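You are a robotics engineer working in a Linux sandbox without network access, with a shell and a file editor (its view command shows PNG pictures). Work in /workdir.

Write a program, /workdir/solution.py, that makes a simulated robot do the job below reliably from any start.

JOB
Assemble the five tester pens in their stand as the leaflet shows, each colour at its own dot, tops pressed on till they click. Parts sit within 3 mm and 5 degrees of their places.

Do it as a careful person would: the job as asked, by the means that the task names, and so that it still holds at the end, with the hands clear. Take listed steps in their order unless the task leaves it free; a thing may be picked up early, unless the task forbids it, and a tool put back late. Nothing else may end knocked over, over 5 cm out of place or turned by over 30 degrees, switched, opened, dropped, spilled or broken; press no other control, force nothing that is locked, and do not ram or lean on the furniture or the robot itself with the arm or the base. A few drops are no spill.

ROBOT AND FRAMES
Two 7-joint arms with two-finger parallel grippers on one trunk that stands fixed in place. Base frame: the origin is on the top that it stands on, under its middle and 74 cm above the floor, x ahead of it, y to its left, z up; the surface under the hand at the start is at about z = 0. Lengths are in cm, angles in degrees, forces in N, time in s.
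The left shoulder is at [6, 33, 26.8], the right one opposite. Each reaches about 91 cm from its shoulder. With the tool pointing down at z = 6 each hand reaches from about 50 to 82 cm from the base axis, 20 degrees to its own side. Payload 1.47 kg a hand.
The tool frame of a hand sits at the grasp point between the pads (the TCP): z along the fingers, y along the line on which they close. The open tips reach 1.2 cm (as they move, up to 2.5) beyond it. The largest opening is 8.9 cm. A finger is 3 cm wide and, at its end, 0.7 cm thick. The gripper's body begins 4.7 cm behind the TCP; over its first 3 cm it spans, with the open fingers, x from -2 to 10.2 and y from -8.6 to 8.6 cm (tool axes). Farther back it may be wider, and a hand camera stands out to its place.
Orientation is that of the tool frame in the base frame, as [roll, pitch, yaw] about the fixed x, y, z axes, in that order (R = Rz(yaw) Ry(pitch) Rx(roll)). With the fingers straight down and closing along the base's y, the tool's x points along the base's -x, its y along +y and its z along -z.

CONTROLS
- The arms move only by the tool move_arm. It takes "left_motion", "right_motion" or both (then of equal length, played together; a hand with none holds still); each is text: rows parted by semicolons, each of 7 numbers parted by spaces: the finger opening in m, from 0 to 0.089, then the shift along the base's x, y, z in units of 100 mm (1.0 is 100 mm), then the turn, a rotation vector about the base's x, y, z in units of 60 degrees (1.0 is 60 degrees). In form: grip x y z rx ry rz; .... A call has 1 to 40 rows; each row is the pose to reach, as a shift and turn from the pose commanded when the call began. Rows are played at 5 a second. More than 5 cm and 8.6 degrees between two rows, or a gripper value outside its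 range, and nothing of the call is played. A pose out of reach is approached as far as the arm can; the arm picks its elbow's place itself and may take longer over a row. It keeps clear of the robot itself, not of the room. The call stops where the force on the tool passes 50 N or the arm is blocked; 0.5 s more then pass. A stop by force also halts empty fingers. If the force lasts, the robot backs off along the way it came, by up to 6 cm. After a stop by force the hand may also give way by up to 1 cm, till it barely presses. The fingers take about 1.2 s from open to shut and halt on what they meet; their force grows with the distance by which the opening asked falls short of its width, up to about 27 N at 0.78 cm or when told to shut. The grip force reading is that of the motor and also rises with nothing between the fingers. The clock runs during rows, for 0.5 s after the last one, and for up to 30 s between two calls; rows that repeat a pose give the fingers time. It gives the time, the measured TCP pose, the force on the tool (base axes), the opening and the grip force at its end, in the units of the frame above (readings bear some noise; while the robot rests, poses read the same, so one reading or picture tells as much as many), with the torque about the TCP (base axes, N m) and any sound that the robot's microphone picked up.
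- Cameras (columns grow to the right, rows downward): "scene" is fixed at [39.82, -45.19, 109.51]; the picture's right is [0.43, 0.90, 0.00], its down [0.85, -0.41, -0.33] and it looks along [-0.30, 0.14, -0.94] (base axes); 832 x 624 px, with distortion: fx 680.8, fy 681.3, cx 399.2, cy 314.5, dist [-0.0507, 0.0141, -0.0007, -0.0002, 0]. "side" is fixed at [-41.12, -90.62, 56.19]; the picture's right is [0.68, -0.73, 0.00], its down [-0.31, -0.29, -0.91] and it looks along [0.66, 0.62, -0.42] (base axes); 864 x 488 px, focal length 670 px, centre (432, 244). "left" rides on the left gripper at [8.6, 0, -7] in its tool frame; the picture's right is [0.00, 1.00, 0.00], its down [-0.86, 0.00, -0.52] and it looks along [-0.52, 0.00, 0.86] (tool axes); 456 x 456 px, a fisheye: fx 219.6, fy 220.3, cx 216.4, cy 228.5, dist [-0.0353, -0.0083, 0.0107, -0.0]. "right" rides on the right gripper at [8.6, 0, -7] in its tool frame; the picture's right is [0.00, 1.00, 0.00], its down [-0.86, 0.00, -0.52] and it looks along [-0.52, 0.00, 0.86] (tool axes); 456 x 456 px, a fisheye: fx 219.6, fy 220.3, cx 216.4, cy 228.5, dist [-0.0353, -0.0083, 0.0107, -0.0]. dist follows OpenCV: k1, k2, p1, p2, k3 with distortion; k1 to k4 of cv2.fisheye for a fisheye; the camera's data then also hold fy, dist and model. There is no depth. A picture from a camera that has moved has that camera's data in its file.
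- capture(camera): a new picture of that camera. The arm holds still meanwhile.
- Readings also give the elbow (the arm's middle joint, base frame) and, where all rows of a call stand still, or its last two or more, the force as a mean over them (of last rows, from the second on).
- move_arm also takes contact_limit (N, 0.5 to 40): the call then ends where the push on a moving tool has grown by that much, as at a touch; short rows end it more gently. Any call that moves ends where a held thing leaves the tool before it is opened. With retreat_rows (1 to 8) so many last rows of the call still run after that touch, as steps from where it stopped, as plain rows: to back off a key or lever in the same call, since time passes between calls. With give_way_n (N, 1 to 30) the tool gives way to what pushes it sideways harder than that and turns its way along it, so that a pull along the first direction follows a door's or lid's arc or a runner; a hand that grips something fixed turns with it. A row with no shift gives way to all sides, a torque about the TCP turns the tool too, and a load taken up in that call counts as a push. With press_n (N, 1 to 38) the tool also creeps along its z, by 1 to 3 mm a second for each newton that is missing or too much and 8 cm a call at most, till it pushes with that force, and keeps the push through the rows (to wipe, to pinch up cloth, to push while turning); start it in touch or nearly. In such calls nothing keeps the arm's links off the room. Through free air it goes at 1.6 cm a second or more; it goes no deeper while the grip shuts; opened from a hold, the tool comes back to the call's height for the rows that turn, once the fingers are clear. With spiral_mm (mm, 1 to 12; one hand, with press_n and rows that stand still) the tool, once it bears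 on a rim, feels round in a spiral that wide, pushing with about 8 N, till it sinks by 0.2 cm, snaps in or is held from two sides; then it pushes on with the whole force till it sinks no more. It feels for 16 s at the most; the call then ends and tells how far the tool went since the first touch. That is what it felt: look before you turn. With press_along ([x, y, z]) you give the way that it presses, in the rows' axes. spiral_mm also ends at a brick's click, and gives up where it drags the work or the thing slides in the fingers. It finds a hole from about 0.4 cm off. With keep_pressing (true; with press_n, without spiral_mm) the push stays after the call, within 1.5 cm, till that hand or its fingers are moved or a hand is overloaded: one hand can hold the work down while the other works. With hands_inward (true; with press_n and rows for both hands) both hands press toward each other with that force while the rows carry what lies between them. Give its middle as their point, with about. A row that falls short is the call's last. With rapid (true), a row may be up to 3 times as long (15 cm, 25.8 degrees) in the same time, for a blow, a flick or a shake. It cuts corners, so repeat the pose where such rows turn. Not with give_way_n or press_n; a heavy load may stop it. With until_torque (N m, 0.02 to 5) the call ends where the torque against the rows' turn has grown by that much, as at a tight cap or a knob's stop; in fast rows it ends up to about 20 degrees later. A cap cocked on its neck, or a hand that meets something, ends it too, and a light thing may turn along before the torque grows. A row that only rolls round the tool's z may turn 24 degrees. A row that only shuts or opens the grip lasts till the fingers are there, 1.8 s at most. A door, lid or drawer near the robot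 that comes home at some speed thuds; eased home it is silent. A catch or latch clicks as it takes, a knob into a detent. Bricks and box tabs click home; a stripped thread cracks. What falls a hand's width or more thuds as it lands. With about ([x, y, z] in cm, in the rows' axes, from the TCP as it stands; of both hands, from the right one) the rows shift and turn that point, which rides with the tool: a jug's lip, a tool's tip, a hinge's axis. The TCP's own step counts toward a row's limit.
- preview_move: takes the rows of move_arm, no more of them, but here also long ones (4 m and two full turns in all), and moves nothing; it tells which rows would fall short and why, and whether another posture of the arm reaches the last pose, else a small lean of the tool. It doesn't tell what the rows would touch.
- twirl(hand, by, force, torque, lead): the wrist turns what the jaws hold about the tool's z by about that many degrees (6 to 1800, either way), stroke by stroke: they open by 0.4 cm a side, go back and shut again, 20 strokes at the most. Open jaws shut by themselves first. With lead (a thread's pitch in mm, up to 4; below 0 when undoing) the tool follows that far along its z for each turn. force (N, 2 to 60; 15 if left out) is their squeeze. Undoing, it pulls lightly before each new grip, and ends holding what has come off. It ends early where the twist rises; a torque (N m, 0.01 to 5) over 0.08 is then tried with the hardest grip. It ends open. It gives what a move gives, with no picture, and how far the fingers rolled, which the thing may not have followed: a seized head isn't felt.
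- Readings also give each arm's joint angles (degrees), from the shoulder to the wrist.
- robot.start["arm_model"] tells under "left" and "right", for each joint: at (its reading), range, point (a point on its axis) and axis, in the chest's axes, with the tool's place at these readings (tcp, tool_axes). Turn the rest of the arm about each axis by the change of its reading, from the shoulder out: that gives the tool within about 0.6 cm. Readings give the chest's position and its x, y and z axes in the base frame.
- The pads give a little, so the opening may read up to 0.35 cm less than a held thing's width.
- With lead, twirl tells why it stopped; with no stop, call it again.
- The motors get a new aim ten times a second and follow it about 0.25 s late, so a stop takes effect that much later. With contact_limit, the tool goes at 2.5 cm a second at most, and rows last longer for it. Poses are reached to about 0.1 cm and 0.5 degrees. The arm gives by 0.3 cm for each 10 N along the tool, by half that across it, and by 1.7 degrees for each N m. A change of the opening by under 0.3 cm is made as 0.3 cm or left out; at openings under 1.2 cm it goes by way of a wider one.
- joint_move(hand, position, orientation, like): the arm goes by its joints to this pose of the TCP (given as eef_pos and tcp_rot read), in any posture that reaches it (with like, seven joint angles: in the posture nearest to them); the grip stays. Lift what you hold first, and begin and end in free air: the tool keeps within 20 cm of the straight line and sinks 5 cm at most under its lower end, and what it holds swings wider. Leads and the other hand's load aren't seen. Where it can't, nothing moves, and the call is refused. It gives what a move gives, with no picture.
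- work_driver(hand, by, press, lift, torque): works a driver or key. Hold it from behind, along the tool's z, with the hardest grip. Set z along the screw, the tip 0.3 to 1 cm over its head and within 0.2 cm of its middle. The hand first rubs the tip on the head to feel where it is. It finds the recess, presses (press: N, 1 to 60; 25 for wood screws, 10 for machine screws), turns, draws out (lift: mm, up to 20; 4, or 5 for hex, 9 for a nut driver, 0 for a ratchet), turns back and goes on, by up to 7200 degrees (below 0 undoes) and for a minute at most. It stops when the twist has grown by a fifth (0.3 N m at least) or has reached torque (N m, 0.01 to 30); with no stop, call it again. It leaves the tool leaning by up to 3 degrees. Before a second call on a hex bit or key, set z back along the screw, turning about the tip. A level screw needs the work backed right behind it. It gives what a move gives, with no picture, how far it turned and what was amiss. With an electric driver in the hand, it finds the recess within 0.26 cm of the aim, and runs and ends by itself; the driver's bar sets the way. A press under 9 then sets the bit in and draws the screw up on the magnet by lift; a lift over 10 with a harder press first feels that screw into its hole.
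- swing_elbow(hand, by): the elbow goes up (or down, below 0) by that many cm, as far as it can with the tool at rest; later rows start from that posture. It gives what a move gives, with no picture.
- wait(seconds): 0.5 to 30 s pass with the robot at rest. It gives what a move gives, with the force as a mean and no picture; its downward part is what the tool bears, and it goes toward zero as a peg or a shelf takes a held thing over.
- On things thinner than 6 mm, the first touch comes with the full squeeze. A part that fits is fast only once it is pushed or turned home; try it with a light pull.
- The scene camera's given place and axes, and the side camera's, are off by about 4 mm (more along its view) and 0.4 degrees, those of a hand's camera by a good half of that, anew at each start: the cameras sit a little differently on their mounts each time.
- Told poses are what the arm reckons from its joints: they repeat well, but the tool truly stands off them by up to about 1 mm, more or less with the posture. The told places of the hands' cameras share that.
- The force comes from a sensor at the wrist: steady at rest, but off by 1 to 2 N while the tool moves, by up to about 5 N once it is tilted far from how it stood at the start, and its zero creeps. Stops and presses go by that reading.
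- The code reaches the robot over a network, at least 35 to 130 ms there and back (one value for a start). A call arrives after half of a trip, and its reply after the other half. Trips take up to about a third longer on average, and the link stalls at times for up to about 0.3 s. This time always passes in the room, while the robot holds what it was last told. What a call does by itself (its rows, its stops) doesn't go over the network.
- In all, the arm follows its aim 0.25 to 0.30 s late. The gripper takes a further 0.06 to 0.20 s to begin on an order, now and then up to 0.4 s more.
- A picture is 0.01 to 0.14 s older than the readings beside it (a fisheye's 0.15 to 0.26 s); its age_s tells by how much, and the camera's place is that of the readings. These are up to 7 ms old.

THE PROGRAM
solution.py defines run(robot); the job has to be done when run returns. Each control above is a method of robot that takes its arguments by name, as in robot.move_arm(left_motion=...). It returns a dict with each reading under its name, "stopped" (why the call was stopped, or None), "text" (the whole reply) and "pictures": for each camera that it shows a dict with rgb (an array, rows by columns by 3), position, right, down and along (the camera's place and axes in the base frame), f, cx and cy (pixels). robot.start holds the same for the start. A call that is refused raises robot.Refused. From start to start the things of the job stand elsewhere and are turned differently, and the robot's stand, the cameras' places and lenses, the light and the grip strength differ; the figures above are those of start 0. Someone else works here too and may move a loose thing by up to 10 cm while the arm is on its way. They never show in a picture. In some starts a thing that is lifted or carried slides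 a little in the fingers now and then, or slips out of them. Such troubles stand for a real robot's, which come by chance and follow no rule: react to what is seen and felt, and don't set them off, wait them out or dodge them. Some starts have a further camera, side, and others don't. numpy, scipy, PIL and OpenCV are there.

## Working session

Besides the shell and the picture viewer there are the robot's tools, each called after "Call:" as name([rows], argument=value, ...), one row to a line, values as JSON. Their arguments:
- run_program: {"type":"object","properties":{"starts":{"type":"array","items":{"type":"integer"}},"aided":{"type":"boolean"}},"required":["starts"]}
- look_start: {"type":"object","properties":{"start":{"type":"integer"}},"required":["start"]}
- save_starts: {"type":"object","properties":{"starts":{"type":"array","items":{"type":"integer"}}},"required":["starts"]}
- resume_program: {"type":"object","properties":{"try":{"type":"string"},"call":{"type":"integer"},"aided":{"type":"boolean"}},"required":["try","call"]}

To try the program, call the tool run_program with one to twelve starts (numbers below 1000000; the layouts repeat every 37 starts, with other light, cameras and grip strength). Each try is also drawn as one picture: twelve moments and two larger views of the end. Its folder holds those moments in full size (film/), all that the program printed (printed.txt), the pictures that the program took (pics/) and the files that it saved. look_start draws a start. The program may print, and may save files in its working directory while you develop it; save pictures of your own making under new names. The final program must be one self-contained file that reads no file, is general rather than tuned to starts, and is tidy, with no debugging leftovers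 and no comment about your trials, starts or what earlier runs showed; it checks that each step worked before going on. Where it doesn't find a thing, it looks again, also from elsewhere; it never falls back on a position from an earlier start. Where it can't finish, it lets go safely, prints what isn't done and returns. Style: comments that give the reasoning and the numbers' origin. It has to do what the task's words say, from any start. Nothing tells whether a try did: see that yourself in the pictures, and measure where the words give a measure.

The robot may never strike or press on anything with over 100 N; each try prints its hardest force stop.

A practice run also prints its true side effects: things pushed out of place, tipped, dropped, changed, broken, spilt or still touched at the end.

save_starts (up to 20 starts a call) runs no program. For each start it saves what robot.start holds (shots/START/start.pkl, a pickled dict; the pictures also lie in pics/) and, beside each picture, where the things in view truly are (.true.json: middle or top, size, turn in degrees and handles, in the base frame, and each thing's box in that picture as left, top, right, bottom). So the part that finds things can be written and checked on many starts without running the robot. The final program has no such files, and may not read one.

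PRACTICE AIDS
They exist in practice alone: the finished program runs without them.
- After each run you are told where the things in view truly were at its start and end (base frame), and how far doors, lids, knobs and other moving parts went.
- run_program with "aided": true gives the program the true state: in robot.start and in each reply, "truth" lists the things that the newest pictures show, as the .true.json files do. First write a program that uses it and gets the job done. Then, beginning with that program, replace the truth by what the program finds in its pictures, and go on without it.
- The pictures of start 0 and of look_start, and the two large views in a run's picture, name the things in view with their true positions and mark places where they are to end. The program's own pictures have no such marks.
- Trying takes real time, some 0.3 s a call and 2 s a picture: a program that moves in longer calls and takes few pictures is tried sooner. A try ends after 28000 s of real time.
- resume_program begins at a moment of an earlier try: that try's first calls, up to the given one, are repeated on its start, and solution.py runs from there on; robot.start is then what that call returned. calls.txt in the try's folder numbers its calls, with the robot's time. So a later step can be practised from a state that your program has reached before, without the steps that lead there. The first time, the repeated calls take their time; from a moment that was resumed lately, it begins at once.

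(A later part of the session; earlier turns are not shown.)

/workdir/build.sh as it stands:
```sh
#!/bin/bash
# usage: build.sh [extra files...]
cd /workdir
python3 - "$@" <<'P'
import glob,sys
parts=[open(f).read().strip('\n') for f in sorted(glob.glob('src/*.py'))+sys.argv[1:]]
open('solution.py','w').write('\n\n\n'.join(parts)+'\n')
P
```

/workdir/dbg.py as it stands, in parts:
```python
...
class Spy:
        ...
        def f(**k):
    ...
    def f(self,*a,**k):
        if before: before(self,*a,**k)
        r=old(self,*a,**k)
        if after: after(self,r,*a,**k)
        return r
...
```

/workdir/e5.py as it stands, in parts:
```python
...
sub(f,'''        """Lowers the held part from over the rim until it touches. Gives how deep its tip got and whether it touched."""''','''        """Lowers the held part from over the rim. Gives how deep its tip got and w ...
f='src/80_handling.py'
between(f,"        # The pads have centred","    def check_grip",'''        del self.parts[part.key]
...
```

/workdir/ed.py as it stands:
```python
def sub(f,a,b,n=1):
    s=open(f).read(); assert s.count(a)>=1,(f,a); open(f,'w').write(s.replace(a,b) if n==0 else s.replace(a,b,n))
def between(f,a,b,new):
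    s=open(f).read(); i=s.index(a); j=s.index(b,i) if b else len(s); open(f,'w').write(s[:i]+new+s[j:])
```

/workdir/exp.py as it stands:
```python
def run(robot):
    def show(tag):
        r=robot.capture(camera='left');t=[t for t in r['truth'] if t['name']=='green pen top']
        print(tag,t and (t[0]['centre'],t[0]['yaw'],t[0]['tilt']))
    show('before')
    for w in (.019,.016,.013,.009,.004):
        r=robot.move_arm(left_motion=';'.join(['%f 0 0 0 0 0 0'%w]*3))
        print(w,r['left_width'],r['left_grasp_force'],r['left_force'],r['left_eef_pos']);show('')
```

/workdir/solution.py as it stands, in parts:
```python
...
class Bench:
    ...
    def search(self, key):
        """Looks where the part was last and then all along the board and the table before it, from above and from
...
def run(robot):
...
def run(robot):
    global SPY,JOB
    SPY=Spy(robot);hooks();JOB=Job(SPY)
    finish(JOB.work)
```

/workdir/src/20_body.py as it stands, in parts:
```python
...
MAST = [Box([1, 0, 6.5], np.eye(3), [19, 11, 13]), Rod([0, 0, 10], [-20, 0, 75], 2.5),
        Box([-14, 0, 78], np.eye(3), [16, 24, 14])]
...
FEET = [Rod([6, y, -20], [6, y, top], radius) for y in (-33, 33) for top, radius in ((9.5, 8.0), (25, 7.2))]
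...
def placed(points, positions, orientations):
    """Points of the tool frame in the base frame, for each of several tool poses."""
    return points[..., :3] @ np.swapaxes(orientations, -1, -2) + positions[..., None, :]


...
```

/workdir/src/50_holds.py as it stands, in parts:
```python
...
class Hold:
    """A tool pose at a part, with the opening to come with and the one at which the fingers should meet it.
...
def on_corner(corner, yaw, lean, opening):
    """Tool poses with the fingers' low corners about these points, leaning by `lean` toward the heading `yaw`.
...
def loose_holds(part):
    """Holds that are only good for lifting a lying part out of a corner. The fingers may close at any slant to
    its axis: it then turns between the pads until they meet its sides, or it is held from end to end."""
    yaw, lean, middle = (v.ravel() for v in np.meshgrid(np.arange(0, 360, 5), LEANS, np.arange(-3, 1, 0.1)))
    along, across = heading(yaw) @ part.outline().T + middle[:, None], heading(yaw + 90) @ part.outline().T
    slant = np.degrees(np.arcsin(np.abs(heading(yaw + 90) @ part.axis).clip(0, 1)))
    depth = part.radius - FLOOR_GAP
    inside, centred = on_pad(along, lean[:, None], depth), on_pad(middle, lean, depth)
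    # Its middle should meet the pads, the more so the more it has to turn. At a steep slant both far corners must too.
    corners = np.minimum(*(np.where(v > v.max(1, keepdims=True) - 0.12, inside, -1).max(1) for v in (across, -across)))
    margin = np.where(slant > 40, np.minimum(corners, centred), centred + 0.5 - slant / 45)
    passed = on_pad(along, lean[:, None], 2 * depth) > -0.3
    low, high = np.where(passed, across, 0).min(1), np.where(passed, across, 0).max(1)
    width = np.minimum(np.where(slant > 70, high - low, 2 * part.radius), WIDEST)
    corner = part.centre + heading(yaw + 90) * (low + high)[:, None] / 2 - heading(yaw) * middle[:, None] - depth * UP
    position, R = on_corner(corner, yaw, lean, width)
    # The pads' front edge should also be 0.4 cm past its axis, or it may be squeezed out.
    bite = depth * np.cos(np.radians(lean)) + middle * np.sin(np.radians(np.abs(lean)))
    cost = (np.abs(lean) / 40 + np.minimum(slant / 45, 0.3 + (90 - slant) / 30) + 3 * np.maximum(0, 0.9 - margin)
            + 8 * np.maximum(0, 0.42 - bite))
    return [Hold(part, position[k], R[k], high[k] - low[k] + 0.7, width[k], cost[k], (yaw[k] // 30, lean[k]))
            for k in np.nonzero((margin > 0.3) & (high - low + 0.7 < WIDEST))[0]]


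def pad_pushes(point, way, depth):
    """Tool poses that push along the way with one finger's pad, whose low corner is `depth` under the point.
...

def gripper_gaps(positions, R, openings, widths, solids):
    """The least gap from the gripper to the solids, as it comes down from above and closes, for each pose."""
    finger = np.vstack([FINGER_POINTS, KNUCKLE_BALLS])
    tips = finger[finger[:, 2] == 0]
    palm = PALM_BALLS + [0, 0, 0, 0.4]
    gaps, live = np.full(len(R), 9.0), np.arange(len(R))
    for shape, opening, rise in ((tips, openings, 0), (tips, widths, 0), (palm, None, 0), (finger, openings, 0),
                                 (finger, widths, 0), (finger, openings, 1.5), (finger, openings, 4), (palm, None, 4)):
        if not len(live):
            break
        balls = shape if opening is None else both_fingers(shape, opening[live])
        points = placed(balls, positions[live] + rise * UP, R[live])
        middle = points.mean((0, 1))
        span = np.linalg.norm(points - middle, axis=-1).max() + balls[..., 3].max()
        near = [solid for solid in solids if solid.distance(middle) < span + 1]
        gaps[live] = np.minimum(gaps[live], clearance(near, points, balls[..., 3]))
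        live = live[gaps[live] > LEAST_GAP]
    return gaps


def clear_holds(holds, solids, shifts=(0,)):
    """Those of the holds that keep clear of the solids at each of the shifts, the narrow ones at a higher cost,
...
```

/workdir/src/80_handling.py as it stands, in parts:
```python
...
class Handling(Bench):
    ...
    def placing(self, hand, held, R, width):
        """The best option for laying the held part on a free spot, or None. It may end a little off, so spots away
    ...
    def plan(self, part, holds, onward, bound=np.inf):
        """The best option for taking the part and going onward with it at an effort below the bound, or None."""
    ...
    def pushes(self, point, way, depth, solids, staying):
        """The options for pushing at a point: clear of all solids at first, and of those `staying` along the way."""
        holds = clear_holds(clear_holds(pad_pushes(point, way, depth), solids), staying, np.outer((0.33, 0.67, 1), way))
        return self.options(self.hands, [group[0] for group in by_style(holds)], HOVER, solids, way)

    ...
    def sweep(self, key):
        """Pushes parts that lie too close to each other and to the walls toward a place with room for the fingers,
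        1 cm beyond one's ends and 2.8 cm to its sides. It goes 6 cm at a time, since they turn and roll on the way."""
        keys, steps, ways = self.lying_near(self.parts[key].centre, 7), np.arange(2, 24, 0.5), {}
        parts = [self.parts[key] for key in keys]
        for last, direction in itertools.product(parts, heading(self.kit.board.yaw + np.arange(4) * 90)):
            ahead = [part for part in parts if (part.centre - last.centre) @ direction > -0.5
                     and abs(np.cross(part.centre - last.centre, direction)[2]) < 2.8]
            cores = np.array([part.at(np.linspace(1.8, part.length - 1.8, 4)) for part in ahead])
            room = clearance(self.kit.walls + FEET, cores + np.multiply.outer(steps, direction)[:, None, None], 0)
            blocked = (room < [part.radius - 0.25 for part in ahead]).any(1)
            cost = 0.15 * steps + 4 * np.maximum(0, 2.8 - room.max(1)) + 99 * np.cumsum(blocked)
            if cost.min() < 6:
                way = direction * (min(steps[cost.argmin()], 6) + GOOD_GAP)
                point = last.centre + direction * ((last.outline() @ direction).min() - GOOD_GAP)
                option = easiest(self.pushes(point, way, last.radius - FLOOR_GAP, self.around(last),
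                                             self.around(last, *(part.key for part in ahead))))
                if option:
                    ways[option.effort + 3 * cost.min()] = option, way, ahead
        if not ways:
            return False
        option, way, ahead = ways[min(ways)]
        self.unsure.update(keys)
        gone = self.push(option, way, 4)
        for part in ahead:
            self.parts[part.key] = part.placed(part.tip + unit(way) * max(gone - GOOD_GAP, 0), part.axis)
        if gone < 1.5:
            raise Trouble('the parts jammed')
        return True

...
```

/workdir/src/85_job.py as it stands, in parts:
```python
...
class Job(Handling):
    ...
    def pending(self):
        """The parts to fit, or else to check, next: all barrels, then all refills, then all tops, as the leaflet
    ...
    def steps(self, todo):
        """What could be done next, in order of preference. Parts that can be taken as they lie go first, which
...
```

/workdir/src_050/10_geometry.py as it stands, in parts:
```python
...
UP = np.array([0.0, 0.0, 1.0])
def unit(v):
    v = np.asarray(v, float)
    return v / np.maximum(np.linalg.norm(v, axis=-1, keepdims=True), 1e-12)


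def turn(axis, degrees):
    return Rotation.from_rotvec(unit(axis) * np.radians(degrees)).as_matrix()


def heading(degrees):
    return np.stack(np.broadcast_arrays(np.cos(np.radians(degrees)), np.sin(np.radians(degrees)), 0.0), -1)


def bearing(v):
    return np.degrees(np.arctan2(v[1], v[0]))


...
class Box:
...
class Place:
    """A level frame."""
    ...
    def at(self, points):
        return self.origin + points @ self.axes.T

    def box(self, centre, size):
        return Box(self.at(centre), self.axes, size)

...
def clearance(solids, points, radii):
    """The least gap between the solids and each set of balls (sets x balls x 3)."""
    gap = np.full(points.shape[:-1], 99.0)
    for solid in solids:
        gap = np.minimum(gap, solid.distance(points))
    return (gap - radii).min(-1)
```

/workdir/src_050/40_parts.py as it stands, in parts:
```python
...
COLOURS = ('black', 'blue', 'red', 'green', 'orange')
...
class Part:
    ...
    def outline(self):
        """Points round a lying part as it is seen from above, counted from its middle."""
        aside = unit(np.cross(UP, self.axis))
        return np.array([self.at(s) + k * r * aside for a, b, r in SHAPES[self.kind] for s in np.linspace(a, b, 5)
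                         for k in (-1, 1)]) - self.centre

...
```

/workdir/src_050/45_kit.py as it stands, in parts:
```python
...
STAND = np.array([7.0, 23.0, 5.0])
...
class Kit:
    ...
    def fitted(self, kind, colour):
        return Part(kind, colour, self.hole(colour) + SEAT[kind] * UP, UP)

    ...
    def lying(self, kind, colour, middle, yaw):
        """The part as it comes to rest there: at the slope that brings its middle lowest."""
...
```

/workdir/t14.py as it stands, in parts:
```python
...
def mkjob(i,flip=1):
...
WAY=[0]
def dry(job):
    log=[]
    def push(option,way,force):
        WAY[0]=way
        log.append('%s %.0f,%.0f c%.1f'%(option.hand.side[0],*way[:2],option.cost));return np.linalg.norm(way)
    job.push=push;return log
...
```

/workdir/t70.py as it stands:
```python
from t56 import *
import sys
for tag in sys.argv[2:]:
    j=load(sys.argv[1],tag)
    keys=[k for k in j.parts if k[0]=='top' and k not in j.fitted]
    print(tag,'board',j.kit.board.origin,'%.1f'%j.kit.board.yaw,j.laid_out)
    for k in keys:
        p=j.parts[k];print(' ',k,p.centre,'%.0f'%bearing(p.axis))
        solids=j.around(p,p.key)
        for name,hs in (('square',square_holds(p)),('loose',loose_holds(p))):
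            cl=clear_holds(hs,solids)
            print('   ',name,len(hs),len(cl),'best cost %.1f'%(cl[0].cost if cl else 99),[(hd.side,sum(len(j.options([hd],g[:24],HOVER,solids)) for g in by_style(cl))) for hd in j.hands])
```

```bash
cd /workdir; cp -r src src_054; python3 - <<'P'
from ed import *
sub('src/50_holds.py','''            + 8 * np.maximum(0, 0.42 - bite))''','''            + 8 * np.maximum(0, 0.42 - bite) + 4 * (margin < 0.3))''')
sub('src/50_holds.py','(margin > 0.3) & (high','(margin > -0.2) & (high')
P
OMP_NUM_THREADS=1 python3 t70.py 054_start261 673 687 690 699 717 724 739 787; cat t23.py
```

```text
673 board [21.54  8.73  0.93] 0.2 {('top', 'red'), ('top', 'blue')}
  ('top', 'black') [ 14.32 -19.34   1.58] 124
    square 10 0 best cost 99.0 [('left', 0), ('right', 0)]
    loose 16324 220 best cost 4.2 [('left', 303), ('right', 196)]
687 board [21.54  8.73  0.93] 0.2 {('top', 'red'), ('top', 'blue')}
  ('top', 'black') [ 14.37 -16.31   1.58] 130
    square 10 0 best cost 99.0 [('left', 0), ('right', 0)]
    loose 16334 162 best cost 8.2 [('left', 1938), ('right', 285)]
690 board [21.54  8.73  0.93] 0.2 {('top', 'red'), ('top', 'blue')}
  ('top', 'black') [ 14.5  -16.48   1.58] 126
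    square 10 0 best cost 99.0 [('left', 0), ('right', 0)]
    loose 16334 95 best cost 8.3 [('left', 1210), ('right', 240)]
699 board [21.54  8.73  0.93] 0.2 {('top', 'red'), ('top', 'blue')}
  ('top', 'black') [ 14.48 -10.47   1.58] 126
    square 10 0 best cost 99.0 [('left', 0), ('right', 0)]
    loose 16334 95 best cost 8.3 [('left', 314), ('right', 321)]
717 board [21.54  8.73  0.93] 0.2 {('top', 'red'), ('top', 'blue')}
  ('top', 'black') [ 14.68 -11.34   1.58] 114
    square 10 0 best cost 99.0 [('left', 0), ('right', 0)]
    loose 16324 145 best cost 4.8 [('left', 765), ('right', 762)]
724 board [21.54  8.73  0.93] 0.2 {('top', 'red'), ('top', 'blue')}
  ('top', 'black') [14.68 -9.83  1.58] 114
    square 10 0 best cost 99.0 [('left', 0), ('right', 0)]
    loose 16324 151 best cost 4.8 [('left', 285), ('right', 274)]
739 board [21.54  8.73  0.93] 0.2 {('top', 'red'), ('top', 'blue')}
  ('top', 'black') [ 14.56 -10.34   1.58] 122
    square 10 0 best cost 99.0 [('left', 0), ('right', 0)]
    loose 16350 112 best cost 8.3 [('left', 333), ('right', 350)]
787 board [21.54  8.73  0.93] 0.2 {('top', 'red'), ('top', 'blue')}
  ('top', 'black') [ 14.53 -10.34   1.58] 123
    square 10 0 best cost 99.0 [('left', 0), ('right', 0)]
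    loose 16382 116 best cost 8.3 [('left', 390), ('right', 415)]
from t14 import *
def views_of(run,f=lambda e:True):
    out=[]
    for e in pickle.load(open('/workdir/runs/%s/log.pkl'%run,'rb')):
        if f(e):
            e['view']=View(e['picture'],gripper_outline(e['position'],e['R'],e['width']),e['mount'],e['white'])
            if e['kit']: e['K']=Kit(Place(*e['kit'][:2]),Place(*e['kit'][2:]),e['order'])
            out.append(e)
    return out
def draw(e,S=2,crop=None):
    v=e['view'];im=cv2.resize(np.ascontiguousarray(e['picture']['rgb'][...,::-1]),None,fx=S,fy=S,interpolation=cv2.INTER_CUBIC)
    for b in e['K'].wood+[e['K'].holder,e['K'].plate]:
        c=np.array([(1,1),(1,-1),(-1,-1),(-1,1),(1,1)])
        P=np.concatenate([b.centre+np.linspace(np.append(a,1)*b.half,np.append(d,1)*b.half,30)@b.axes.T for a,d in zip(c,c[1:])])
        for p in ((v.project(P[v.sees(P)])+.5)*S).astype(int): cv2.circle(im,p.tolist(),1,(255,0,255),-1)
    for k,(t,a) in e['parts'].items():
        P=Part(*k,t,a);P=P.at(np.array([0,P.length]))
        if v.sees(P).any() and k[0]=='top':
            p=((v.project(P)+.5)*S).astype(int);cv2.line(im,p[0].tolist(),p[1].tolist(),(255,255,0),1);cv2.circle(im,p[1].tolist(),3,(255,255,0),1)
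    cv2.putText(im,'%d %s'%(e['n'],e['tag']),(4,16),0,.6,(0,255,255))
    return im
if __name__=='__main__':
    ns=[int(a) for a in sys.argv[2:]]
    cv2.imwrite('v/a.png',np.hstack([draw(e) for e in views_of(sys.argv[1],lambda e:e['n'] in ns)]))
```

```bash
cd /workdir; cat res.sh; ./res.sh 054_start261 739
```

```text
#!/bin/bash
# res.sh run tag : build a program that resumes from a dumped state
cat > exp.py <<P
def run(robot):
    j=restore(robot,'/workdir/runs/$1/state_$2.pkl')
    def f():
        while j.pending(): j.advance(j.pending())
    finish(f)
P
./build.sh dbg.py exp.py
python3 -c "import pickle;print(pickle.load(open('/workdir/runs/$1/state_$2.pkl','rb'))['n'])"
739
```

Call:
resume_program(try="054_start261", call=739, aided=true)

```text
start 261: the program ran to its end; ended at 1410 s after 82 calls; force stops 0; side effects: none; picture: runs/055_start261/film.png
truly, at the start (base frame, cm): black pen barrel middle [21.9, 27.4, 2.7], turned -90.0 degrees; bare black refill middle [25.5, -16.3, 6.6], turned -90.0 degrees; blue pen barrel middle [21.9, 40.0, 2.7], turned -90.0 degrees; bare blue refill middle [25.5, -28.8, 6.6], turned -90.0 degrees; red pen barrel middle [21.9, 31.6, 2.7], turned -90.0 degrees; bare red refill middle [25.5, -20.4, 6.6], turned -90.0 degrees; green pen barrel middle [21.9, 23.2, 2.7], turned -90.0 degrees; bare green refill middle [25.5, -12.1, 6.6], turned -90.0 degrees; orange pen barrel middle [21.9, 35.8, 2.7], turned -90.0 degrees; bare orange refill middle [25.5, -24.6, 6.6], turned -90.0 degrees; black pen top middle [14.5, -22.5, 1.5], turned -143.0 degrees; blue pen top middle [22.4, -24.1, 1.5], turned -42.0 degrees; red pen top middle [20.2, -30.8, 1.5], turned -5.0 degrees; green pen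 top middle [17.6, -12.1, 3.5], turned -90.0 degrees; orange pen top middle [17.6, -16.3, 3.5], turned -90.0 degrees; tester pen leaflet middle [44.4, 4.3, 13.3], turned -94.0 degrees
truly, at the end (base frame, cm): black pen barrel middle [21.4, 17.1, 7.4], turned 132.0 degrees; bare black refill middle [21.4, 17.1, 6.9], turned -82.0 degrees; blue pen barrel middle [21.4, 12.9, 7.4], turned 126.0 degrees; bare blue refill middle [21.4, 12.9, 6.9], turned -68.0 degrees; red pen barrel middle [21.5, 8.6, 7.4], turned 128.0 degrees; bare red refill middle [21.4, 8.6, 6.9], turned -82.0 degrees; green pen barrel middle [21.5, 4.4, 7.4], turned 121.0 degrees; bare green refill middle [21.5, 4.5, 6.9], turned -93.0 degrees; orange pen barrel middle [21.6, 0.2, 7.4], turned 121.0 degrees; bare orange refill middle [21.6, 0.2, 6.9], turned -88.0 degrees; black pen top middle [21.4, 17.1, 14.3], turned 145.0 degrees; blue pen top middle [21.4, 12.9, 14.3], turned 59.0 degrees; red pen top middle [21.5, 8.6, 14.3], turned 84.0 degrees; green pen top middle [21.5, 4.4, 14.3], turned -104.0 degrees; orange pen top middle [21.6, 0.2, 14.3], turned -165.0 degrees
#739 take top black l [  0. -18.] c9.8/12 op 4.2 ?
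END missing [] n 821 cpu 31
```

```bash
cd /workdir; cat > t71.py <<'P'
# coverage: one top lying at a random place
from t14 import *
def case(seed):
    rng=np.random.default_rng(seed);i=int(rng.integers(37));job=mkjob(i);kit=job.kit
    c=COLOURS[rng.integers(5)]
    for o in COLOURS:
        if o!=c: job.parts['top',o]=kit.fitted('top',o);job.fitted.add(('top',o))
    while True:
        xy=np.array([rng.uniform(-14,8.3),rng.uniform(-42,14),0]);yaw=rng.uniform(0,360);m=kit.board.at(xy)
        if clearance(kit.walls,(m+.5*UP)[None],0)<0.3 or clearance(FEET+MAST,m[None],0)<0.5: continue
        for _ in range(40):
            p=Part('top',c,m*[1,1,0]+1.55*UP-1.8*heading(yaw),heading(yaw));o=p.outline()+p.centre
            g=clearance(kit.walls,o,0)
            if g>0: break
            m=max((m+.1*heading(a) for a in range(0,360,45)),key=lambda m2:clearance(kit.walls,o+m2-m,0))
        else: continue
        if g>1.5 and rng.random()<.7: continue
        break
    job.parts['top',c]=kit.lying('top',c,m,yaw)
    return i,job,c
def play(job,i):
    out=[];log=dry(job);job.upright=set(COLOURS)
    def mk(f,tag):
        def g(k,bound):
            p=job.parts[k]
            r=(tag=='S' or not p.upright) and (job.prospects.clear() or job.plan(p,f(p),job.on_to_stand if tag=='S' else job.on_to_spot,bound))
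            if r:
                out.append('%s%s%.1f/%.0f'%(tag,'<' if r.hand.side=='left' else '',r.hold.cost,r.effort))
                if tag=='S': job.parts[k]=job.kit.fitted(*k);job.fitted.add(k)
                else: job.laid_out.add(k);e=job.placing(r.hand,r.hold.held,r.hold.R,r.hold.width);job.parts[k]=e.hold.part
            return bool(r)
        return g
    job.fit,job.move_out=mk(square_holds,'S'),mk(loose_holds,'L')
    for n in range(20):
        job.confirmed=set(job.fitted);todo=job.pending();job.unsure=set()
        if not todo: break
        for step,k in job.steps(todo):
            m=len(log)
            if step(k): break
        else: break
        if len(log)>m: out.append('[%s %s]'%('SLIDE' if job.doubtful else 'sweep',log[-1]))
        if job.doubtful:
            job.doubtful=False;d=WAY[0]*(1-.6/np.linalg.norm(WAY[0]));B=job.kit.board;piv=B.at(np.array([0,48,0]));d=d*.88
            a=np.degrees(d[0]/74);T=turn(UP,a);d=d*[0,1,0]
            mv=lambda p:piv+T@(p-piv)+d
            job.kit.board=Place(mv(B.origin),B.yaw+a);job.kit.stand=Place(mv(job.kit.stand.origin),job.kit.stand.yaw+a)
            job.parts={b:p.placed(mv(p.tip),p.axis) if p.upright else job.kit.lying(*b,mv(p.centre),bearing(T@p.axis)) for b,p in job.parts.items()}
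    return out,todo
if __name__=='__main__':
    for seed in (range(int(sys.argv[1]),int(sys.argv[2]),2) if sys.argv[1]!='l' else map(int,sys.argv[2:])):
        t=time.time();i,job,c=case(seed);p=job.parts['top',c];loc=(p.centre-job.kit.board.origin)[:2];S=job.kit.stand.origin[:2].copy()
        out,todo=play(job,i)
        print(seed,'S',S,'at',p.centre[:2].round(1),'rel',loc.round(1),'%.0f'%bearing(p.axis),*out,'STUCK' if todo else '','%.0fs'%(time.time()-t),flush=True)
P
export OMP_NUM_THREADS=1; (timeout 560 python3 t71.py 0 200 > o0.txt 2>&1 &) ; timeout 560 python3 t71.py 1 200 > o1.txt 2>&1; cat o0.txt o1.txt | wc -l; grep -h "STUCK\|Error" o0.txt o1.txt
```

```text
102
0 S [20.8  5.5] at [26.  14.6] rel [4.2 9.1] -142 [sweep r -0,-2 c3.7] STUCK 2s
10 S [20.8 -4.5] at [11.  -4.7] rel [-10.8  -0.2] 50 STUCK 18s
22 S [20.8 -4.5] at [15.6  4.7] rel [-6.2  9.2] 140 STUCK 3s
28 S [20.8  5.5] at [27.5  6.4] rel [5.7 0.9] 12 STUCK 2s
AttributeError: 'NoneType' object has no attribute 'hold'
21 S [ 25.8 -19.5] at [26.9 -6.6] rel [ 0.1 12.9] 152 STUCK 2s
53 S [ 25.8 -19.5] at [ 30.3 -11.3] rel [3.5 8.2] -106 STUCK 1s
61 S [ 25.8 -19.5] at [ 30.2 -23.9] rel [ 3.4 -4.4] -105 STUCK 1s
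71 S [20.8  5.5] at [12.3 -3.3] rel [-9.5 -8.8] 14 STUCK 12s
75 S [20.8  5.5] at [11.2  0.7] rel [-10.6  -4.8] -114 STUCK 13s
81 S [20.8  5.5] at [15.2  2.5] rel [-6.6 -3. ] -85 STUCK 7s
87 S [30.8  5.5] at [37.5  3. ] rel [ 5.7 -2.5] -160 STUCK 3s
89 S [20.8  5.5] at [26.2  4.4] rel [ 4.4 -1.1] 7 STUCK 2s
93 S [20.8  5.5] at [ 20.6 -10.1] rel [ -1.2 -15.6] 157 STUCK 2s
109 S [ 25.8 -14.5] at [ 31.6 -14.5] rel [4.8 0. ] 119 STUCK 2s
121 S [20.8  5.5] at [14.4  9.7] rel [-7.4  4.2] -151 STUCK 16s
123 S [ 20.8 -14.5] at [25.9 -4.8] rel [4.1 9.7] 100 [sweep r -0,-2 c3.2] STUCK 2s
125 S [20.8  5.5] at [10.   7.2] rel [-11.8   1.7] -77 STUCK 44s
131 S [ 20.8 -14.5] at [ 23.7 -27.4] rel [  1.9 -12.9] 54 [SLIDE r 5,0 c3.8] [SLIDE r 3,0 c3.8] [SLIDE r -0,3 c1.6] STUCK 6s
135 S [ 20.8 -14.5] at [14.1 -6.1] rel [-7.7  8.4] -5 STUCK 21s
145 S [20.8 -9.5] at [13.8 -2.8] rel [-8.   6.7] 75 STUCK 24s
147 S [20.8  5.5] at [26.2 -1.1] rel [ 4.4 -6.6] -162 STUCK 2s
```

```bash
cd /workdir; pgrep -fa t71 ; wc -l o0.txt o1.txt; tail -12 o0.txt; grep -v STUCK o1.txt | head -40; diff -r src src_054
```

```text
  28 o0.txt
  74 o1.txt
 102 total
32 S [20.8  5.5] at [ 20.6 -15.4] rel [ -1.2 -20.9] 116 L<3.0/6 S<0.5/6  9s
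Traceback (most recent call last):
  File "/workdir/t71.py", line 52, in <module>
    out,todo=play(job,i)
             ~~~~^^^^^^^
  File "/workdir/t71.py", line 39, in play
    if step(k): break
       ~~~~^^^
  File "/workdir/t71.py", line 30, in g
    else: job.laid_out.add(k);e=job.placing(r.hand,r.hold.held,r.hold.R,r.hold.width);job.parts[k]=e.hold.part
                                                                                                   ^^^^^^
AttributeError: 'NoneType' object has no attribute 'hold'
1 S [ 20.8 -14.5] at [ 29.2 -48.4] rel [  7.4 -33.9] -18 S1.9/8  0s
3 S [ 25.8 -14.5] at [ 25.7 -29.7] rel [ -1.1 -15.2] 58 L1.1/5 S0.3/5  5s
5 S [20.8  5.5] at [25.8 -7.6] rel [  4.  -13.1] 103 L0.6/3 S0.3/4  4s
7 S [ 20.8 -14.5] at [ 27.3 -56.2] rel [  5.5 -41.7] -64 S0.6/5  0s
9 S [ 25.8 -19.5] at [ 19.2 -27.7] rel [-7.6 -8.2] -80 [SLIDE r 5,0 c2.9] L<3.6/7 S0.3/5  8s
11 S [30.8  5.5] at [ 32.3 -21.1] rel [  0.5 -26.6] 50 L3.7/5 S0.5/3  6s
13 S [ 20.8 -19.5] at [ 28.9 -27.1] rel [ 7.1 -7.6] 1 L<1.1/5 S0.6/4  9s
15 S [ 20.8 -14.5] at [ 20.5 -48.3] rel [ -1.3 -33.8] -101 L1.7/4 S0.6/5  4s
17 S [ 25.8 -19.5] at [ 25.7 -48.2] rel [ -1.1 -28.7] -123 L3.1/5 S0.6/3  7s
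19 S [20.8 -4.5] at [ 29.1 -31.2] rel [  7.3 -26.7] 22 L0.5/4 S0.5/7  11s
23 S [30.8 -4.5] at [ 32.1 -39.3] rel [  0.3 -34.8] 41 L1.7/3 S0.5/3  6s
25 S [ 25.8 -14.5] at [ 19.5 -33.9] rel [ -7.3 -19.4] 68 L<2.9/7 S0.5/2  4s
27 S [ 20.8 -14.5] at [ 14.7 -49.8] rel [ -7.1 -35.3] 116 L2.3/6 S0.5/5  6s
29 S [ 20.8 -14.5] at [ 19.1 -27.9] rel [ -2.7 -13.4] 95 [SLIDE r 5,0 c3.8] L4.3/8 S0.6/5  5s
31 S [ 25.8 -14.5] at [ 13.7 -53.6] rel [-13.1 -39.1] 64 L0.8/2 S0.6/3  14s
33 S [20.8  5.5] at [ 20.9 -16.4] rel [ -0.9 -21.9] -88 L<0.7/3 S0.8/5  15s
35 S [ 30.8 -14.5] at [ 20.  -56.5] rel [-11.8 -42. ] 163 S0.5/5  1s
37 S [ 25.8 -14.5] at [ 27.6 -52.6] rel [  0.8 -38.1] -107 S0.6/5  0s
39 S [ 25.8 -14.5] at [ 25.4 -48.9] rel [ -1.4 -34.4] 110 L2.8/5 S0.3/4  10s
41 S [20.8  5.5] at [ 21.2 -17.5] rel [ -0.6 -23. ] -136 L<1.3/4 S<0.5/7  9s
43 S [ 25.8 -14.5] at [ 19.  -40.9] rel [ -7.8 -26.4] 152 L1.8/5 S0.6/5  8s
45 S [ 20.8 -14.5] at [ 21.1 -33.6] rel [ -0.7 -19.1] -118 L<1.7/6 S0.3/6  12s
47 S [ 30.8 -14.5] at [ 39.4 -38.5] rel [  7.6 -24. ] 72 L1.2/3 S0.3/3  8s
49 S [30.8 -4.5] at [ 31.  -24.6] rel [ -0.8 -20.1] -135 L2.1/4 S0.3/4  8s
51 S [30.8  5.5] at [ 24.6 -22.2] rel [ -7.2 -27.7] 80 L<1.8/4 S<0.5/4  10s
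55 S [20.8  5.5] at [ 28.9 -32.7] rel [  7.1 -38.2] 177 L1.0/4 S0.8/5  7s
57 S [20.8  5.5] at [12.  -9.5] rel [ -9.8 -15. ] -18 [sweep r -0,-2 c4.5] L2.6/5 S0.5/6  15s
59 S [30.8  5.5] at [ 22.  -27.5] rel [ -9.8 -33. ] 2 S<2.5/7  0s
63 S [20.8  5.5] at [ 29.9 -25.5] rel [  8.1 -31. ] -178 L0.3/3 S<2.6/10  8s
65 S [30.8  5.5] at [38.9 -8.7] rel [  7.1 -14.2] 135 L0.8/3 S0.3/3  6s
67 S [20.8 -4.5] at [ 14.6 -10.9] rel [-7.2 -6.4] 62 [sweep l -0,-2 c3.7] L<2.7/6 S1.2/6  18s
69 S [30.8 -4.5] at [ 27.6 -46. ] rel [ -4.2 -41.5] -116 S0.5/4  0s
73 S [ 25.8 -14.5] at [ 19.  -41.5] rel [ -7.8 -27. ] -5 S1.1/6  0s
77 S [20.8  5.5] at [ 20.6 -22.8] rel [ -1.2 -28.3] 120 L<3.3/7 S0.5/5  10s
79 S [ 30.8 -14.5] at [ 31.7 -27.8] rel [ -0.1 -13.3] -137 L5.2/10 S0.5/3  7s
83 S [ 25.8 -19.5] at [ 26.1 -34.1] rel [ -0.7 -14.6] -157 [SLIDE r 5,0 c3.0] L12.9/17 S0.3/3  9s
85 S [ 25.8 -14.5] at [ 19.7 -54. ] rel [ -7.1 -39.5] 89 L0.3/2 S0.6/3  6s
91 S [ 25.8 -19.5] at [ 33.1 -15.6] rel [6.3 3.9] 105 L2.7/6 S0.3/5  7s
95 S [20.8  5.5] at [ 29.  -23.8] rel [  7.2 -29.3] 137 L1.9/5 S<2.6/10  5s
97 S [ 25.8 -14.5] at [ 22.4 -27.4] rel [ -4.4 -12.9] -8 L<0.8/6 S<0.3/5  7s
diff -r src/50_holds.py src_054/50_holds.py
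100c100
<             + 8 * np.maximum(0, 0.42 - bite) + 4 * (margin < 0.3))
---
>             + 8 * np.maximum(0, 0.42 - bite))
102c102
<             for k in np.nonzero((margin > -0.2) & (high - low + 0.7 < WIDEST))[0]]
---
>             for k in np.nonzero((margin > 0.3) & (high - low + 0.7 < WIDEST))[0]]
```

```bash
cd /workdir; ls -d runs/*_start* | wc -l; cat > t72.py <<'P'
import glob,re,os,pickle,numpy as np
rows=[];n=0
for d in sorted(glob.glob('runs/*_start*')):
    if not os.path.exists(d+'/all.txt') or int(d[5:8])<26 or int(d[5:8]) in (51,52): continue
    src=open(d+'/solution.py').read()
    if 'def run(robot):\n    j=restore' in src or 'INJ' in src: continue
    n+=1
    P=open(d+'/printed.txt').read()
    for m in re.finditer(r'(#\d+ \S+ \S \[[^\]]*\])[^\n]*\n(?:Setback[^\n]*\n)?(?:  #[^\n]*\n)?Setback: the (\w+ \w+) slipped',P):
        k=m.group(1).split()[0]
        L=[l for l in open(d+'/all.txt') if l.strip().startswith(k+' ')]
        tag=re.search(r"\] (\S+ \S+) \[[^\]]*\]$",L[0].strip()) if L else None
        print(d[5:],m.group(2),m.group(1),tag and tag.group(1))
print(n)
P
python3 t72.py; grep -l slipped runs/*/printed.txt | wc -l
```

```text
149
038_start12 black top #425 move l [27.12, 11.43, 8.8] reach set_down
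039_start12 black top #403 join l [31.37, -26.89, 18.09] <genexpr> travel
040_start2 black top #1187 join l [17.95, -21.9, 8.69] <genexpr> travel
047_start129 black top #512 join r [26.12, -52.07, 11.26] <genexpr> travel
047_start130 red top #406 join r [19.75, -52.85, 10.71] <genexpr> travel
048_start116 red top #501 move r [24.34, 28.07, 10.57] take f
049_start124 blue top #468 join r [36.56, -31.43, 14.01] <genexpr> travel
049_start145 red top #474 join r [17.46, -55.79, 10.91] <genexpr> travel
049_start145 red top #551 move r [27.4, 26.94, 10.79] reach set_down
049_start147 black top #547 move r [24.44, -57.63, 8.86] reach set_down
050_start148 red barrel #111 move l [22.33, 2.4, 14.04] set_opening drop
050_start148 orange refill #307 move r [29.36, -36.75, 24.7] set_opening drop
050_start150 orange barrel #73 move l [28.9, 11.57, 14.33] set_opening drop
050_start150 red refill #354 move l [21.55, 5.42, 29.9] set_opening drop
050_start153 red barrel #115 move l [29.49, 9.74, 11.92] set_opening drop
050_start153 orange refill #303 move r [28.16, -41.88, 19.78] set_opening drop
050_start155 green barrel #91 move l [21.68, -6.54, 16.09] set_opening drop
050_start155 orange refill #310 move r [22.85, -17.7, 29.58] set_opening drop
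050_start160 green barrel #96 move l [29.28, 7.6, 12.43] set_opening drop
050_start160 green refill #349 move l [20.8, -10.73, 25.39] set_opening drop
050_start162 red barrel #119 move l [29.79, 4.73, 18.19] set_opening drop
050_start162 orange refill #661 move l [35.58, -22.81, 24.46] set_opening drop
053_start185 red top #414 join r [29.23, -42.76, 10.84] <genexpr> travel
053_start185 green top #729 move l [20.79, -28.03, 8.87] take f
053_start217 blue top #618 join l [28.19, 22.25, 18.89] <genexpr> travel
053_start217 black top #664 join l [19.62, 15.32, 19.25] <genexpr> travel
054_start261 green top #381 move l [17.47, -12.13, 13.62] take f
054_start287 red top #751 move r [19.81, -44.01, 9.4] reach set_down
79
34
```

```bash
cd /workdir; for f in $(grep -l "slipped" runs/*/printed.txt); do r=$(basename $(dirname $f)); case $r in 050*|051*|052*) continue;; esac; echo "== $r"; grep -B2 -A1 "slipped" $f | cut -c1-150 | grep -v "^--" | head -12; done | head -150; for f in runs/*/printed.txt; do grep -l "is not where it was" $f; done | wc -l
```

```text
== 025_start65
Trying again: the fingers met something on their way down
#421 take top green r [ 0. 10.] cost 4.0 op 4.4 ? cpu 47
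Trying again: the green top slipped from the fingers
  #426 move r [13.93, -23.19, 11.71] F [-0.3, 0.0, -0.3] w 3.84 ['heard: thud']
== 038_start12
  #425 move l [27.12, 11.43, 8.8] F [0.7, -0.1, 0.4] w 0.08 ["left joints allow a turn abo
  #426 move l [27.1, 11.43, 16.8] F [0.7, -0.3, 0.3] w 0.0 ["left joints allow a turn about the tool's z of: [90.0, -360.0]"]
Setback: the black top slipped from the fingers
  #427 move l [27.1, 11.43, 16.79] F [0.6, -0.4, 0.3] w 3.28 ["left joints allow a turn about the tool's z of: [90.0, -360.0]"]
== 039_start12
Setback: the left arm was stopped on its way
  #403 join l [31.37, -26.89, 18.09] F [-0.3, 2.2, -4.3] w 0.0 ['stopped (left hand): the 
Setback: the black top slipped from the fingers
  #404 search top black
== 040_start2
Setback: the left arm was stopped on its way
  #1187 join l [17.95, -21.9, 8.69] F [1.0, 2.4, 1.2] w 0.0 ['stopped (left hand): the hel
Setback: the black top slipped from the fingers
  #1188 search top black
== 047_start129
Setback: the right arm was stopped on its way
  #512 join r [26.12, -52.07, 11.26] F [-0.3, -2.4, 1.1] w 0.0 ['stopped (right hand): the
Setback: the black top slipped from the fingers
  #513 search top black
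== 047_start130
Setback: the right arm was stopped on its way
  #406 join r [19.75, -52.85, 10.71] F [0.1, 0.2, -0.1] w 0.0 ['stopped (right hand): the 
Setback: the red top slipped from the fingers
  #410 search top red
== 048_start116
  #501 move r [24.34, 28.07, 10.57] F [0.7, -1.1, 0.4] w 0.36 ['stopped in row 4 (right hand): the held thing left the tool; the commanded pose is now
Setback: the red top slipped from the fingers
  #502 move r [24.41, 28.09, 11.06] F [0.7, -0.5, -0.6] w 0.36 []
== 049_start124
Setback: the right arm was stopped on its way
  #468 join r [36.56, -31.43, 14.01] F [-0.5, -0.2, -1.2] w 0.44 ['heard: thud', 'stopped 
Setback: the blue top slipped from the fingers
  #469 search top blue
== 049_start145
Setback: the right arm was stopped on its way
  #474 join r [17.46, -55.79, 10.91] F [-0.4, -0.2, 0.1] w 0.0 ['stopped (right hand): the
Setback: the red top slipped from the fingers
  #475 search top red
Setback: the right hand was stopped short
  #551 move r [27.4, 26.94, 10.79] F [0.4, -0.6, 0.5] w 0.0 ['stopped in row 1 (right hand
Setback: the red top slipped from the fingers
  #552 search top red
== 049_start147
Setback: the right hand was stopped short
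  #547 move r [24.44, -57.63, 8.86] F [0.5, 0.0, -1.6] w 0.0 ['stopped in row 2 (right han
Setback: the black top slipped from the fingers
  #548 search top black
== 053_start185
Setback: the right arm was stopped on its way
  #414 join r [29.23, -42.76, 10.84] F [0.6, 0.7, 0.7] w 0.49 ['stopped (right hand): the 
Setback: the red top slipped from the fingers
  #418 search top red
#715 take top green l [ 8. 10.] c4.8/9 op 4.4 [ 0.05 -0.14 -0.11] tilt 90
  #729 move l [20.79, -28.03, 8.87] F [-1.1, 0.4, -1.0] w 0.0 ['stopped in row 3 (left hand): the held thing left the tool; the commanded pose is now 
Setback: the green top slipped from the fingers
  #730 move l [20.69, -28.23, 11.96] F [-0.7, 0.3, -1.0] w 0.0 []
== 053_start217
Setback: the left arm was stopped on its way
  #618 join l [28.19, 22.25, 18.89] F [0.1, 0.2, -0.1] w 0.0 ['heard: thud', 'stopped (lef
Setback: the blue top slipped from the fingers
  #623 search top blue
Setback: the left arm was stopped on its way
  #664 join l [19.62, 15.32, 19.25] F [0.4, 0.0, -1.2] w 0.39 ['heard: thud', 'stopped (le
Setback: the black top slipped from the fingers
  #665 search top black
== 054_start261
  #381 move l [17.47, -12.13, 13.62] F [0.1, 0.1, -0.7] w 0.29 ['stopped in row 5 (left hand): the held thing left the tool; the commanded pose is now
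Setback: the green top slipped from the fingers
  #382 move l [17.46, -12.13, 13.59] F [0.2, 0.2, -0.6] w 0.29 []
== 054_start287
Setback: the right hand was stopped short
  #751 move r [19.81, -44.01, 9.4] F [0.3, -0.5, 1.1] w 0.0 ['heard: thud', 'stopped in ro
Setback: the red top slipped from the fingers
  #752 search top red
6
```

```bash
cd /workdir; python3 - <<'P'
from ed import *
sub('src/50_holds.py','''def gripper_gaps(''','''def edge_pushes(point, way, depth):
    """Tool poses that push with the narrow side of the shut fingers. A part slips off that more easily than off a pad,
    but the hand is slimmer this way and can tilt aside, to pass between the pens and the leaflet."""
    lean = np.array([0.1, -0.1, 18, -18])
    position, R = on_corner(0, np.full(4, bearing(way)), lean, np.zeros(4))
    holds = []
    for tilt, aside, k in itertools.product((0, 12, -12, 19, -19, 26, -26), np.arange(-2, 3) * 0.4, range(4)):
        corner = point + aside * np.cross(UP, unit(way)) + (0.7 * np.sin(np.radians(abs(tilt))) - depth) * UP
        tilted = turn(way, tilt)
        holds.append(Hold(None, corner + tilted @ position[k], tilted @ R[k], 0, 0,
                          4 + abs(lean[k]) / 40 + abs(tilt) / 30 + 2 * abs(aside), (tilt, lean[k])))
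    return holds


def gripper_gaps(''')
sub('src/80_handling.py','''        holds = clear_holds(clear_holds(pad_pushes(point, way, depth), solids), staying, np.outer((0.33, 0.67, 1), way))
''','''        holds = clear_holds(pad_pushes(point, way, depth) + edge_pushes(point, way, depth), solids)
        holds = clear_holds(holds, staying, np.outer((0.33, 0.67, 1), way))
''')
sub('src/80_handling.py','''            room = clearance(self.kit.walls + FEET, cores + np.multiply.outer(steps, direction)[:, None, None], 0)
            blocked = (room < [part.radius - 0.25 for part in ahead]).any(1)
            cost = 0.15 * steps + 4 * np.maximum(0, 2.8 - room.max(1)) + 99 * np.cumsum(blocked)
''','''            cores = cores + np.multiply.outer(steps, direction)[:, None, None]
            room = clearance(self.kit.walls + FEET, cores, 0)
            blocked = (room < [part.radius - 0.25 for part in ahead]).any(1)
            room = np.minimum(room, clearance(cramped, cores, 0))
            cost = 0.15 * steps + 4 * np.maximum(0, 2.8 - room.max(1)) + 99 * np.cumsum(blocked)
''')
sub('src/80_handling.py','''        parts = [self.parts[key] for key in keys]
        for last''','''        parts = [self.parts[key] for key in keys]
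        # Beside the pens and the mast's bracket it is the palm that needs room, 1.7 and 3 cm more than the fingers.
        cramped = [self.kit.stand.box(-STAND[2] * UP, STAND + [3.4, -2, 0]),
                   Box(MAST[0].centre, MAST[0].axes, 2 * (MAST[0].half + 3))]
        for last''')
sub('t71.py',"job.parts[k]=e.hold.part","job.parts[k]=e.hold.part if e else p")
P
export OMP_NUM_THREADS=1; (timeout 500 python3 t71.py l 0 10 22 28 21 53 61 71 75 81 > o0.txt 2>&1 &) ; timeout 500 python3 t71.py l 87 89 93 109 121 123 131 135 145 147 > o1.txt 2>&1; sleep 20; cat o0.txt o1.txt
```

```text
0 S [20.8  5.5] at [26.  14.6] rel [4.2 9.1] -142 [sweep r 0,4 c6.5] L2.1/5 S<2.6/10  6s
10 S [20.8 -4.5] at [11.  -4.7] rel [-10.8  -0.2] 50 STUCK 21s
22 S [20.8 -4.5] at [15.6  4.7] rel [-6.2  9.2] 140 STUCK 4s
28 S [20.8  5.5] at [27.5  6.4] rel [5.7 0.9] 12 [sweep r 0,6 c6.4] [sweep r 0,6 c6.4] L0.6/2 S2.6/6  10s
21 S [ 25.8 -19.5] at [26.9 -6.6] rel [ 0.1 12.9] 152 [sweep r 6,0 c6.8] L0.3/2 S0.5/5  9s
53 S [ 25.8 -19.5] at [ 30.3 -11.3] rel [3.5 8.2] -106 [sweep r 0,5 c7.7] L1.4/4 S0.3/3  7s
61 S [ 25.8 -19.5] at [ 30.2 -23.9] rel [ 3.4 -4.4] -105 [sweep r -0,-6 c7.8] [sweep r -0,-3 c7.5] L1.4/5 S0.3/4  6s
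71 S [20.8  5.5] at [12.3 -3.3] rel [-9.5 -8.8] 14 STUCK 14s
75 S [20.8  5.5] at [11.2  0.7] rel [-10.6  -4.8] -114 STUCK 16s
81 S [20.8  5.5] at [15.2  2.5] rel [-6.6 -3. ] -85 STUCK 9s
87 S [30.8  5.5] at [37.5  3. ] rel [ 5.7 -2.5] -160 [sweep r 0,6 c6.4] [sweep r 0,6 c6.4] L1.2/4 S0.5/3  8s
89 S [20.8  5.5] at [26.2  4.4] rel [ 4.4 -1.1] 7 [sweep r -0,-6 c6.6] [sweep r -0,-6 c6.6] L0.8/3 S2.9/9  8s
93 S [20.8  5.5] at [ 20.6 -10.1] rel [ -1.2 -15.6] 157 [sweep l 0,2 c8.4] L<5.1/9 S0.5/4  5s
109 S [ 25.8 -14.5] at [ 31.6 -14.5] rel [4.8 0. ] 119 [sweep r 0,6 c6.9] [sweep r 0,6 c6.9] L3.7/6 S0.6/6  13s
121 S [20.8  5.5] at [14.4  9.7] rel [-7.4  4.2] -151 STUCK 16s
123 S [ 20.8 -14.5] at [25.9 -4.8] rel [4.1 9.7] 100 [sweep r 0,4 c6.6] S1.3/7  2s
131 S [ 20.8 -14.5] at [ 23.7 -27.4] rel [  1.9 -12.9] 54 [SLIDE r 5,0 c3.8] [SLIDE r 3,0 c3.8] [SLIDE r -0,3 c1.6] STUCK 8s
135 S [ 20.8 -14.5] at [14.1 -6.1] rel [-7.7  8.4] -5 STUCK 25s
145 S [20.8 -9.5] at [13.8 -2.8] rel [-8.   6.7] 75 STUCK 30s
147 S [20.8  5.5] at [26.2 -1.1] rel [ 4.4 -6.6] -162 [sweep r -0,-6 c6.6] L0.3/3 S<2.6/8  7s
```

```bash
cd /workdir; python3 - <<'P'
from ed import *
between('src/50_holds.py','def edge_pushes','def gripper_gaps','''def edge_pushes(point, way, depth):
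    """Tool poses that push with the narrow side of the shut fingers. A part slips off that more easily than off a pad,
    but the hand is slimmer this way. It can tilt aside, to pass between the pens and the leaflet, and lean ahead over
    the part, to rake it out from beside the mast."""
    lean = np.outer((1, -1), (0.1, 18, 35, 48)).ravel()
    back = -1.5 * depth * np.outer(np.tan(np.radians(np.abs(lean))), unit(way))
    position, R = on_corner(back, np.full(len(lean), bearing(way)), lean, np.zeros(len(lean)))
    holds = []
    for tilt, aside in itertools.product((0, 12, -12, 19, -19, 26, -26), np.arange(-2, 3) * 0.4):
        corner = point + aside * np.cross(UP, unit(way)) + (0.7 * np.sin(np.radians(abs(tilt))) - depth) * UP
        tilted, cost = turn(way, tilt), 4 + np.abs(lean) / 20 + abs(tilt) / 30 + 2 * abs(aside)
        holds += [Hold(None, corner + tilted @ position[k], tilted @ R[k], 0, 0, cost[k], (tilt, lean[k]))
                  for k in range(len(lean))]
    return holds


''')
P
export OMP_NUM_THREADS=1; (timeout 500 python3 t71.py l 10 22 71 75 81 > o0.txt 2>&1 &) ; timeout 500 python3 t71.py l 121 131 135 145 > o1.txt 2>&1; sleep 20; cat o0.txt o1.txt
```

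```text
10 S [20.8 -4.5] at [11.  -4.7] rel [-10.8  -0.2] 50 STUCK 22s
22 S [20.8 -4.5] at [15.6  4.7] rel [-6.2  9.2] 140 STUCK 4s
71 S [20.8  5.5] at [12.3 -3.3] rel [-9.5 -8.8] 14 STUCK 13s
75 S [20.8  5.5] at [11.2  0.7] rel [-10.6  -4.8] -114 STUCK 14s
81 S [20.8  5.5] at [15.2  2.5] rel [-6.6 -3. ] -85 STUCK 8s
121 S [20.8  5.5] at [14.4  9.7] rel [-7.4  4.2] -151 STUCK 16s
131 S [ 20.8 -14.5] at [ 23.7 -27.4] rel [  1.9 -12.9] 54 [SLIDE r 5,0 c3.8] [SLIDE r 3,0 c3.8] [SLIDE r -0,3 c1.6] STUCK 7s
135 S [ 20.8 -14.5] at [14.1 -6.1] rel [-7.7  8.4] -5 STUCK 23s
145 S [20.8 -9.5] at [13.8 -2.8] rel [-8.   6.7] 75 STUCK 27s
```

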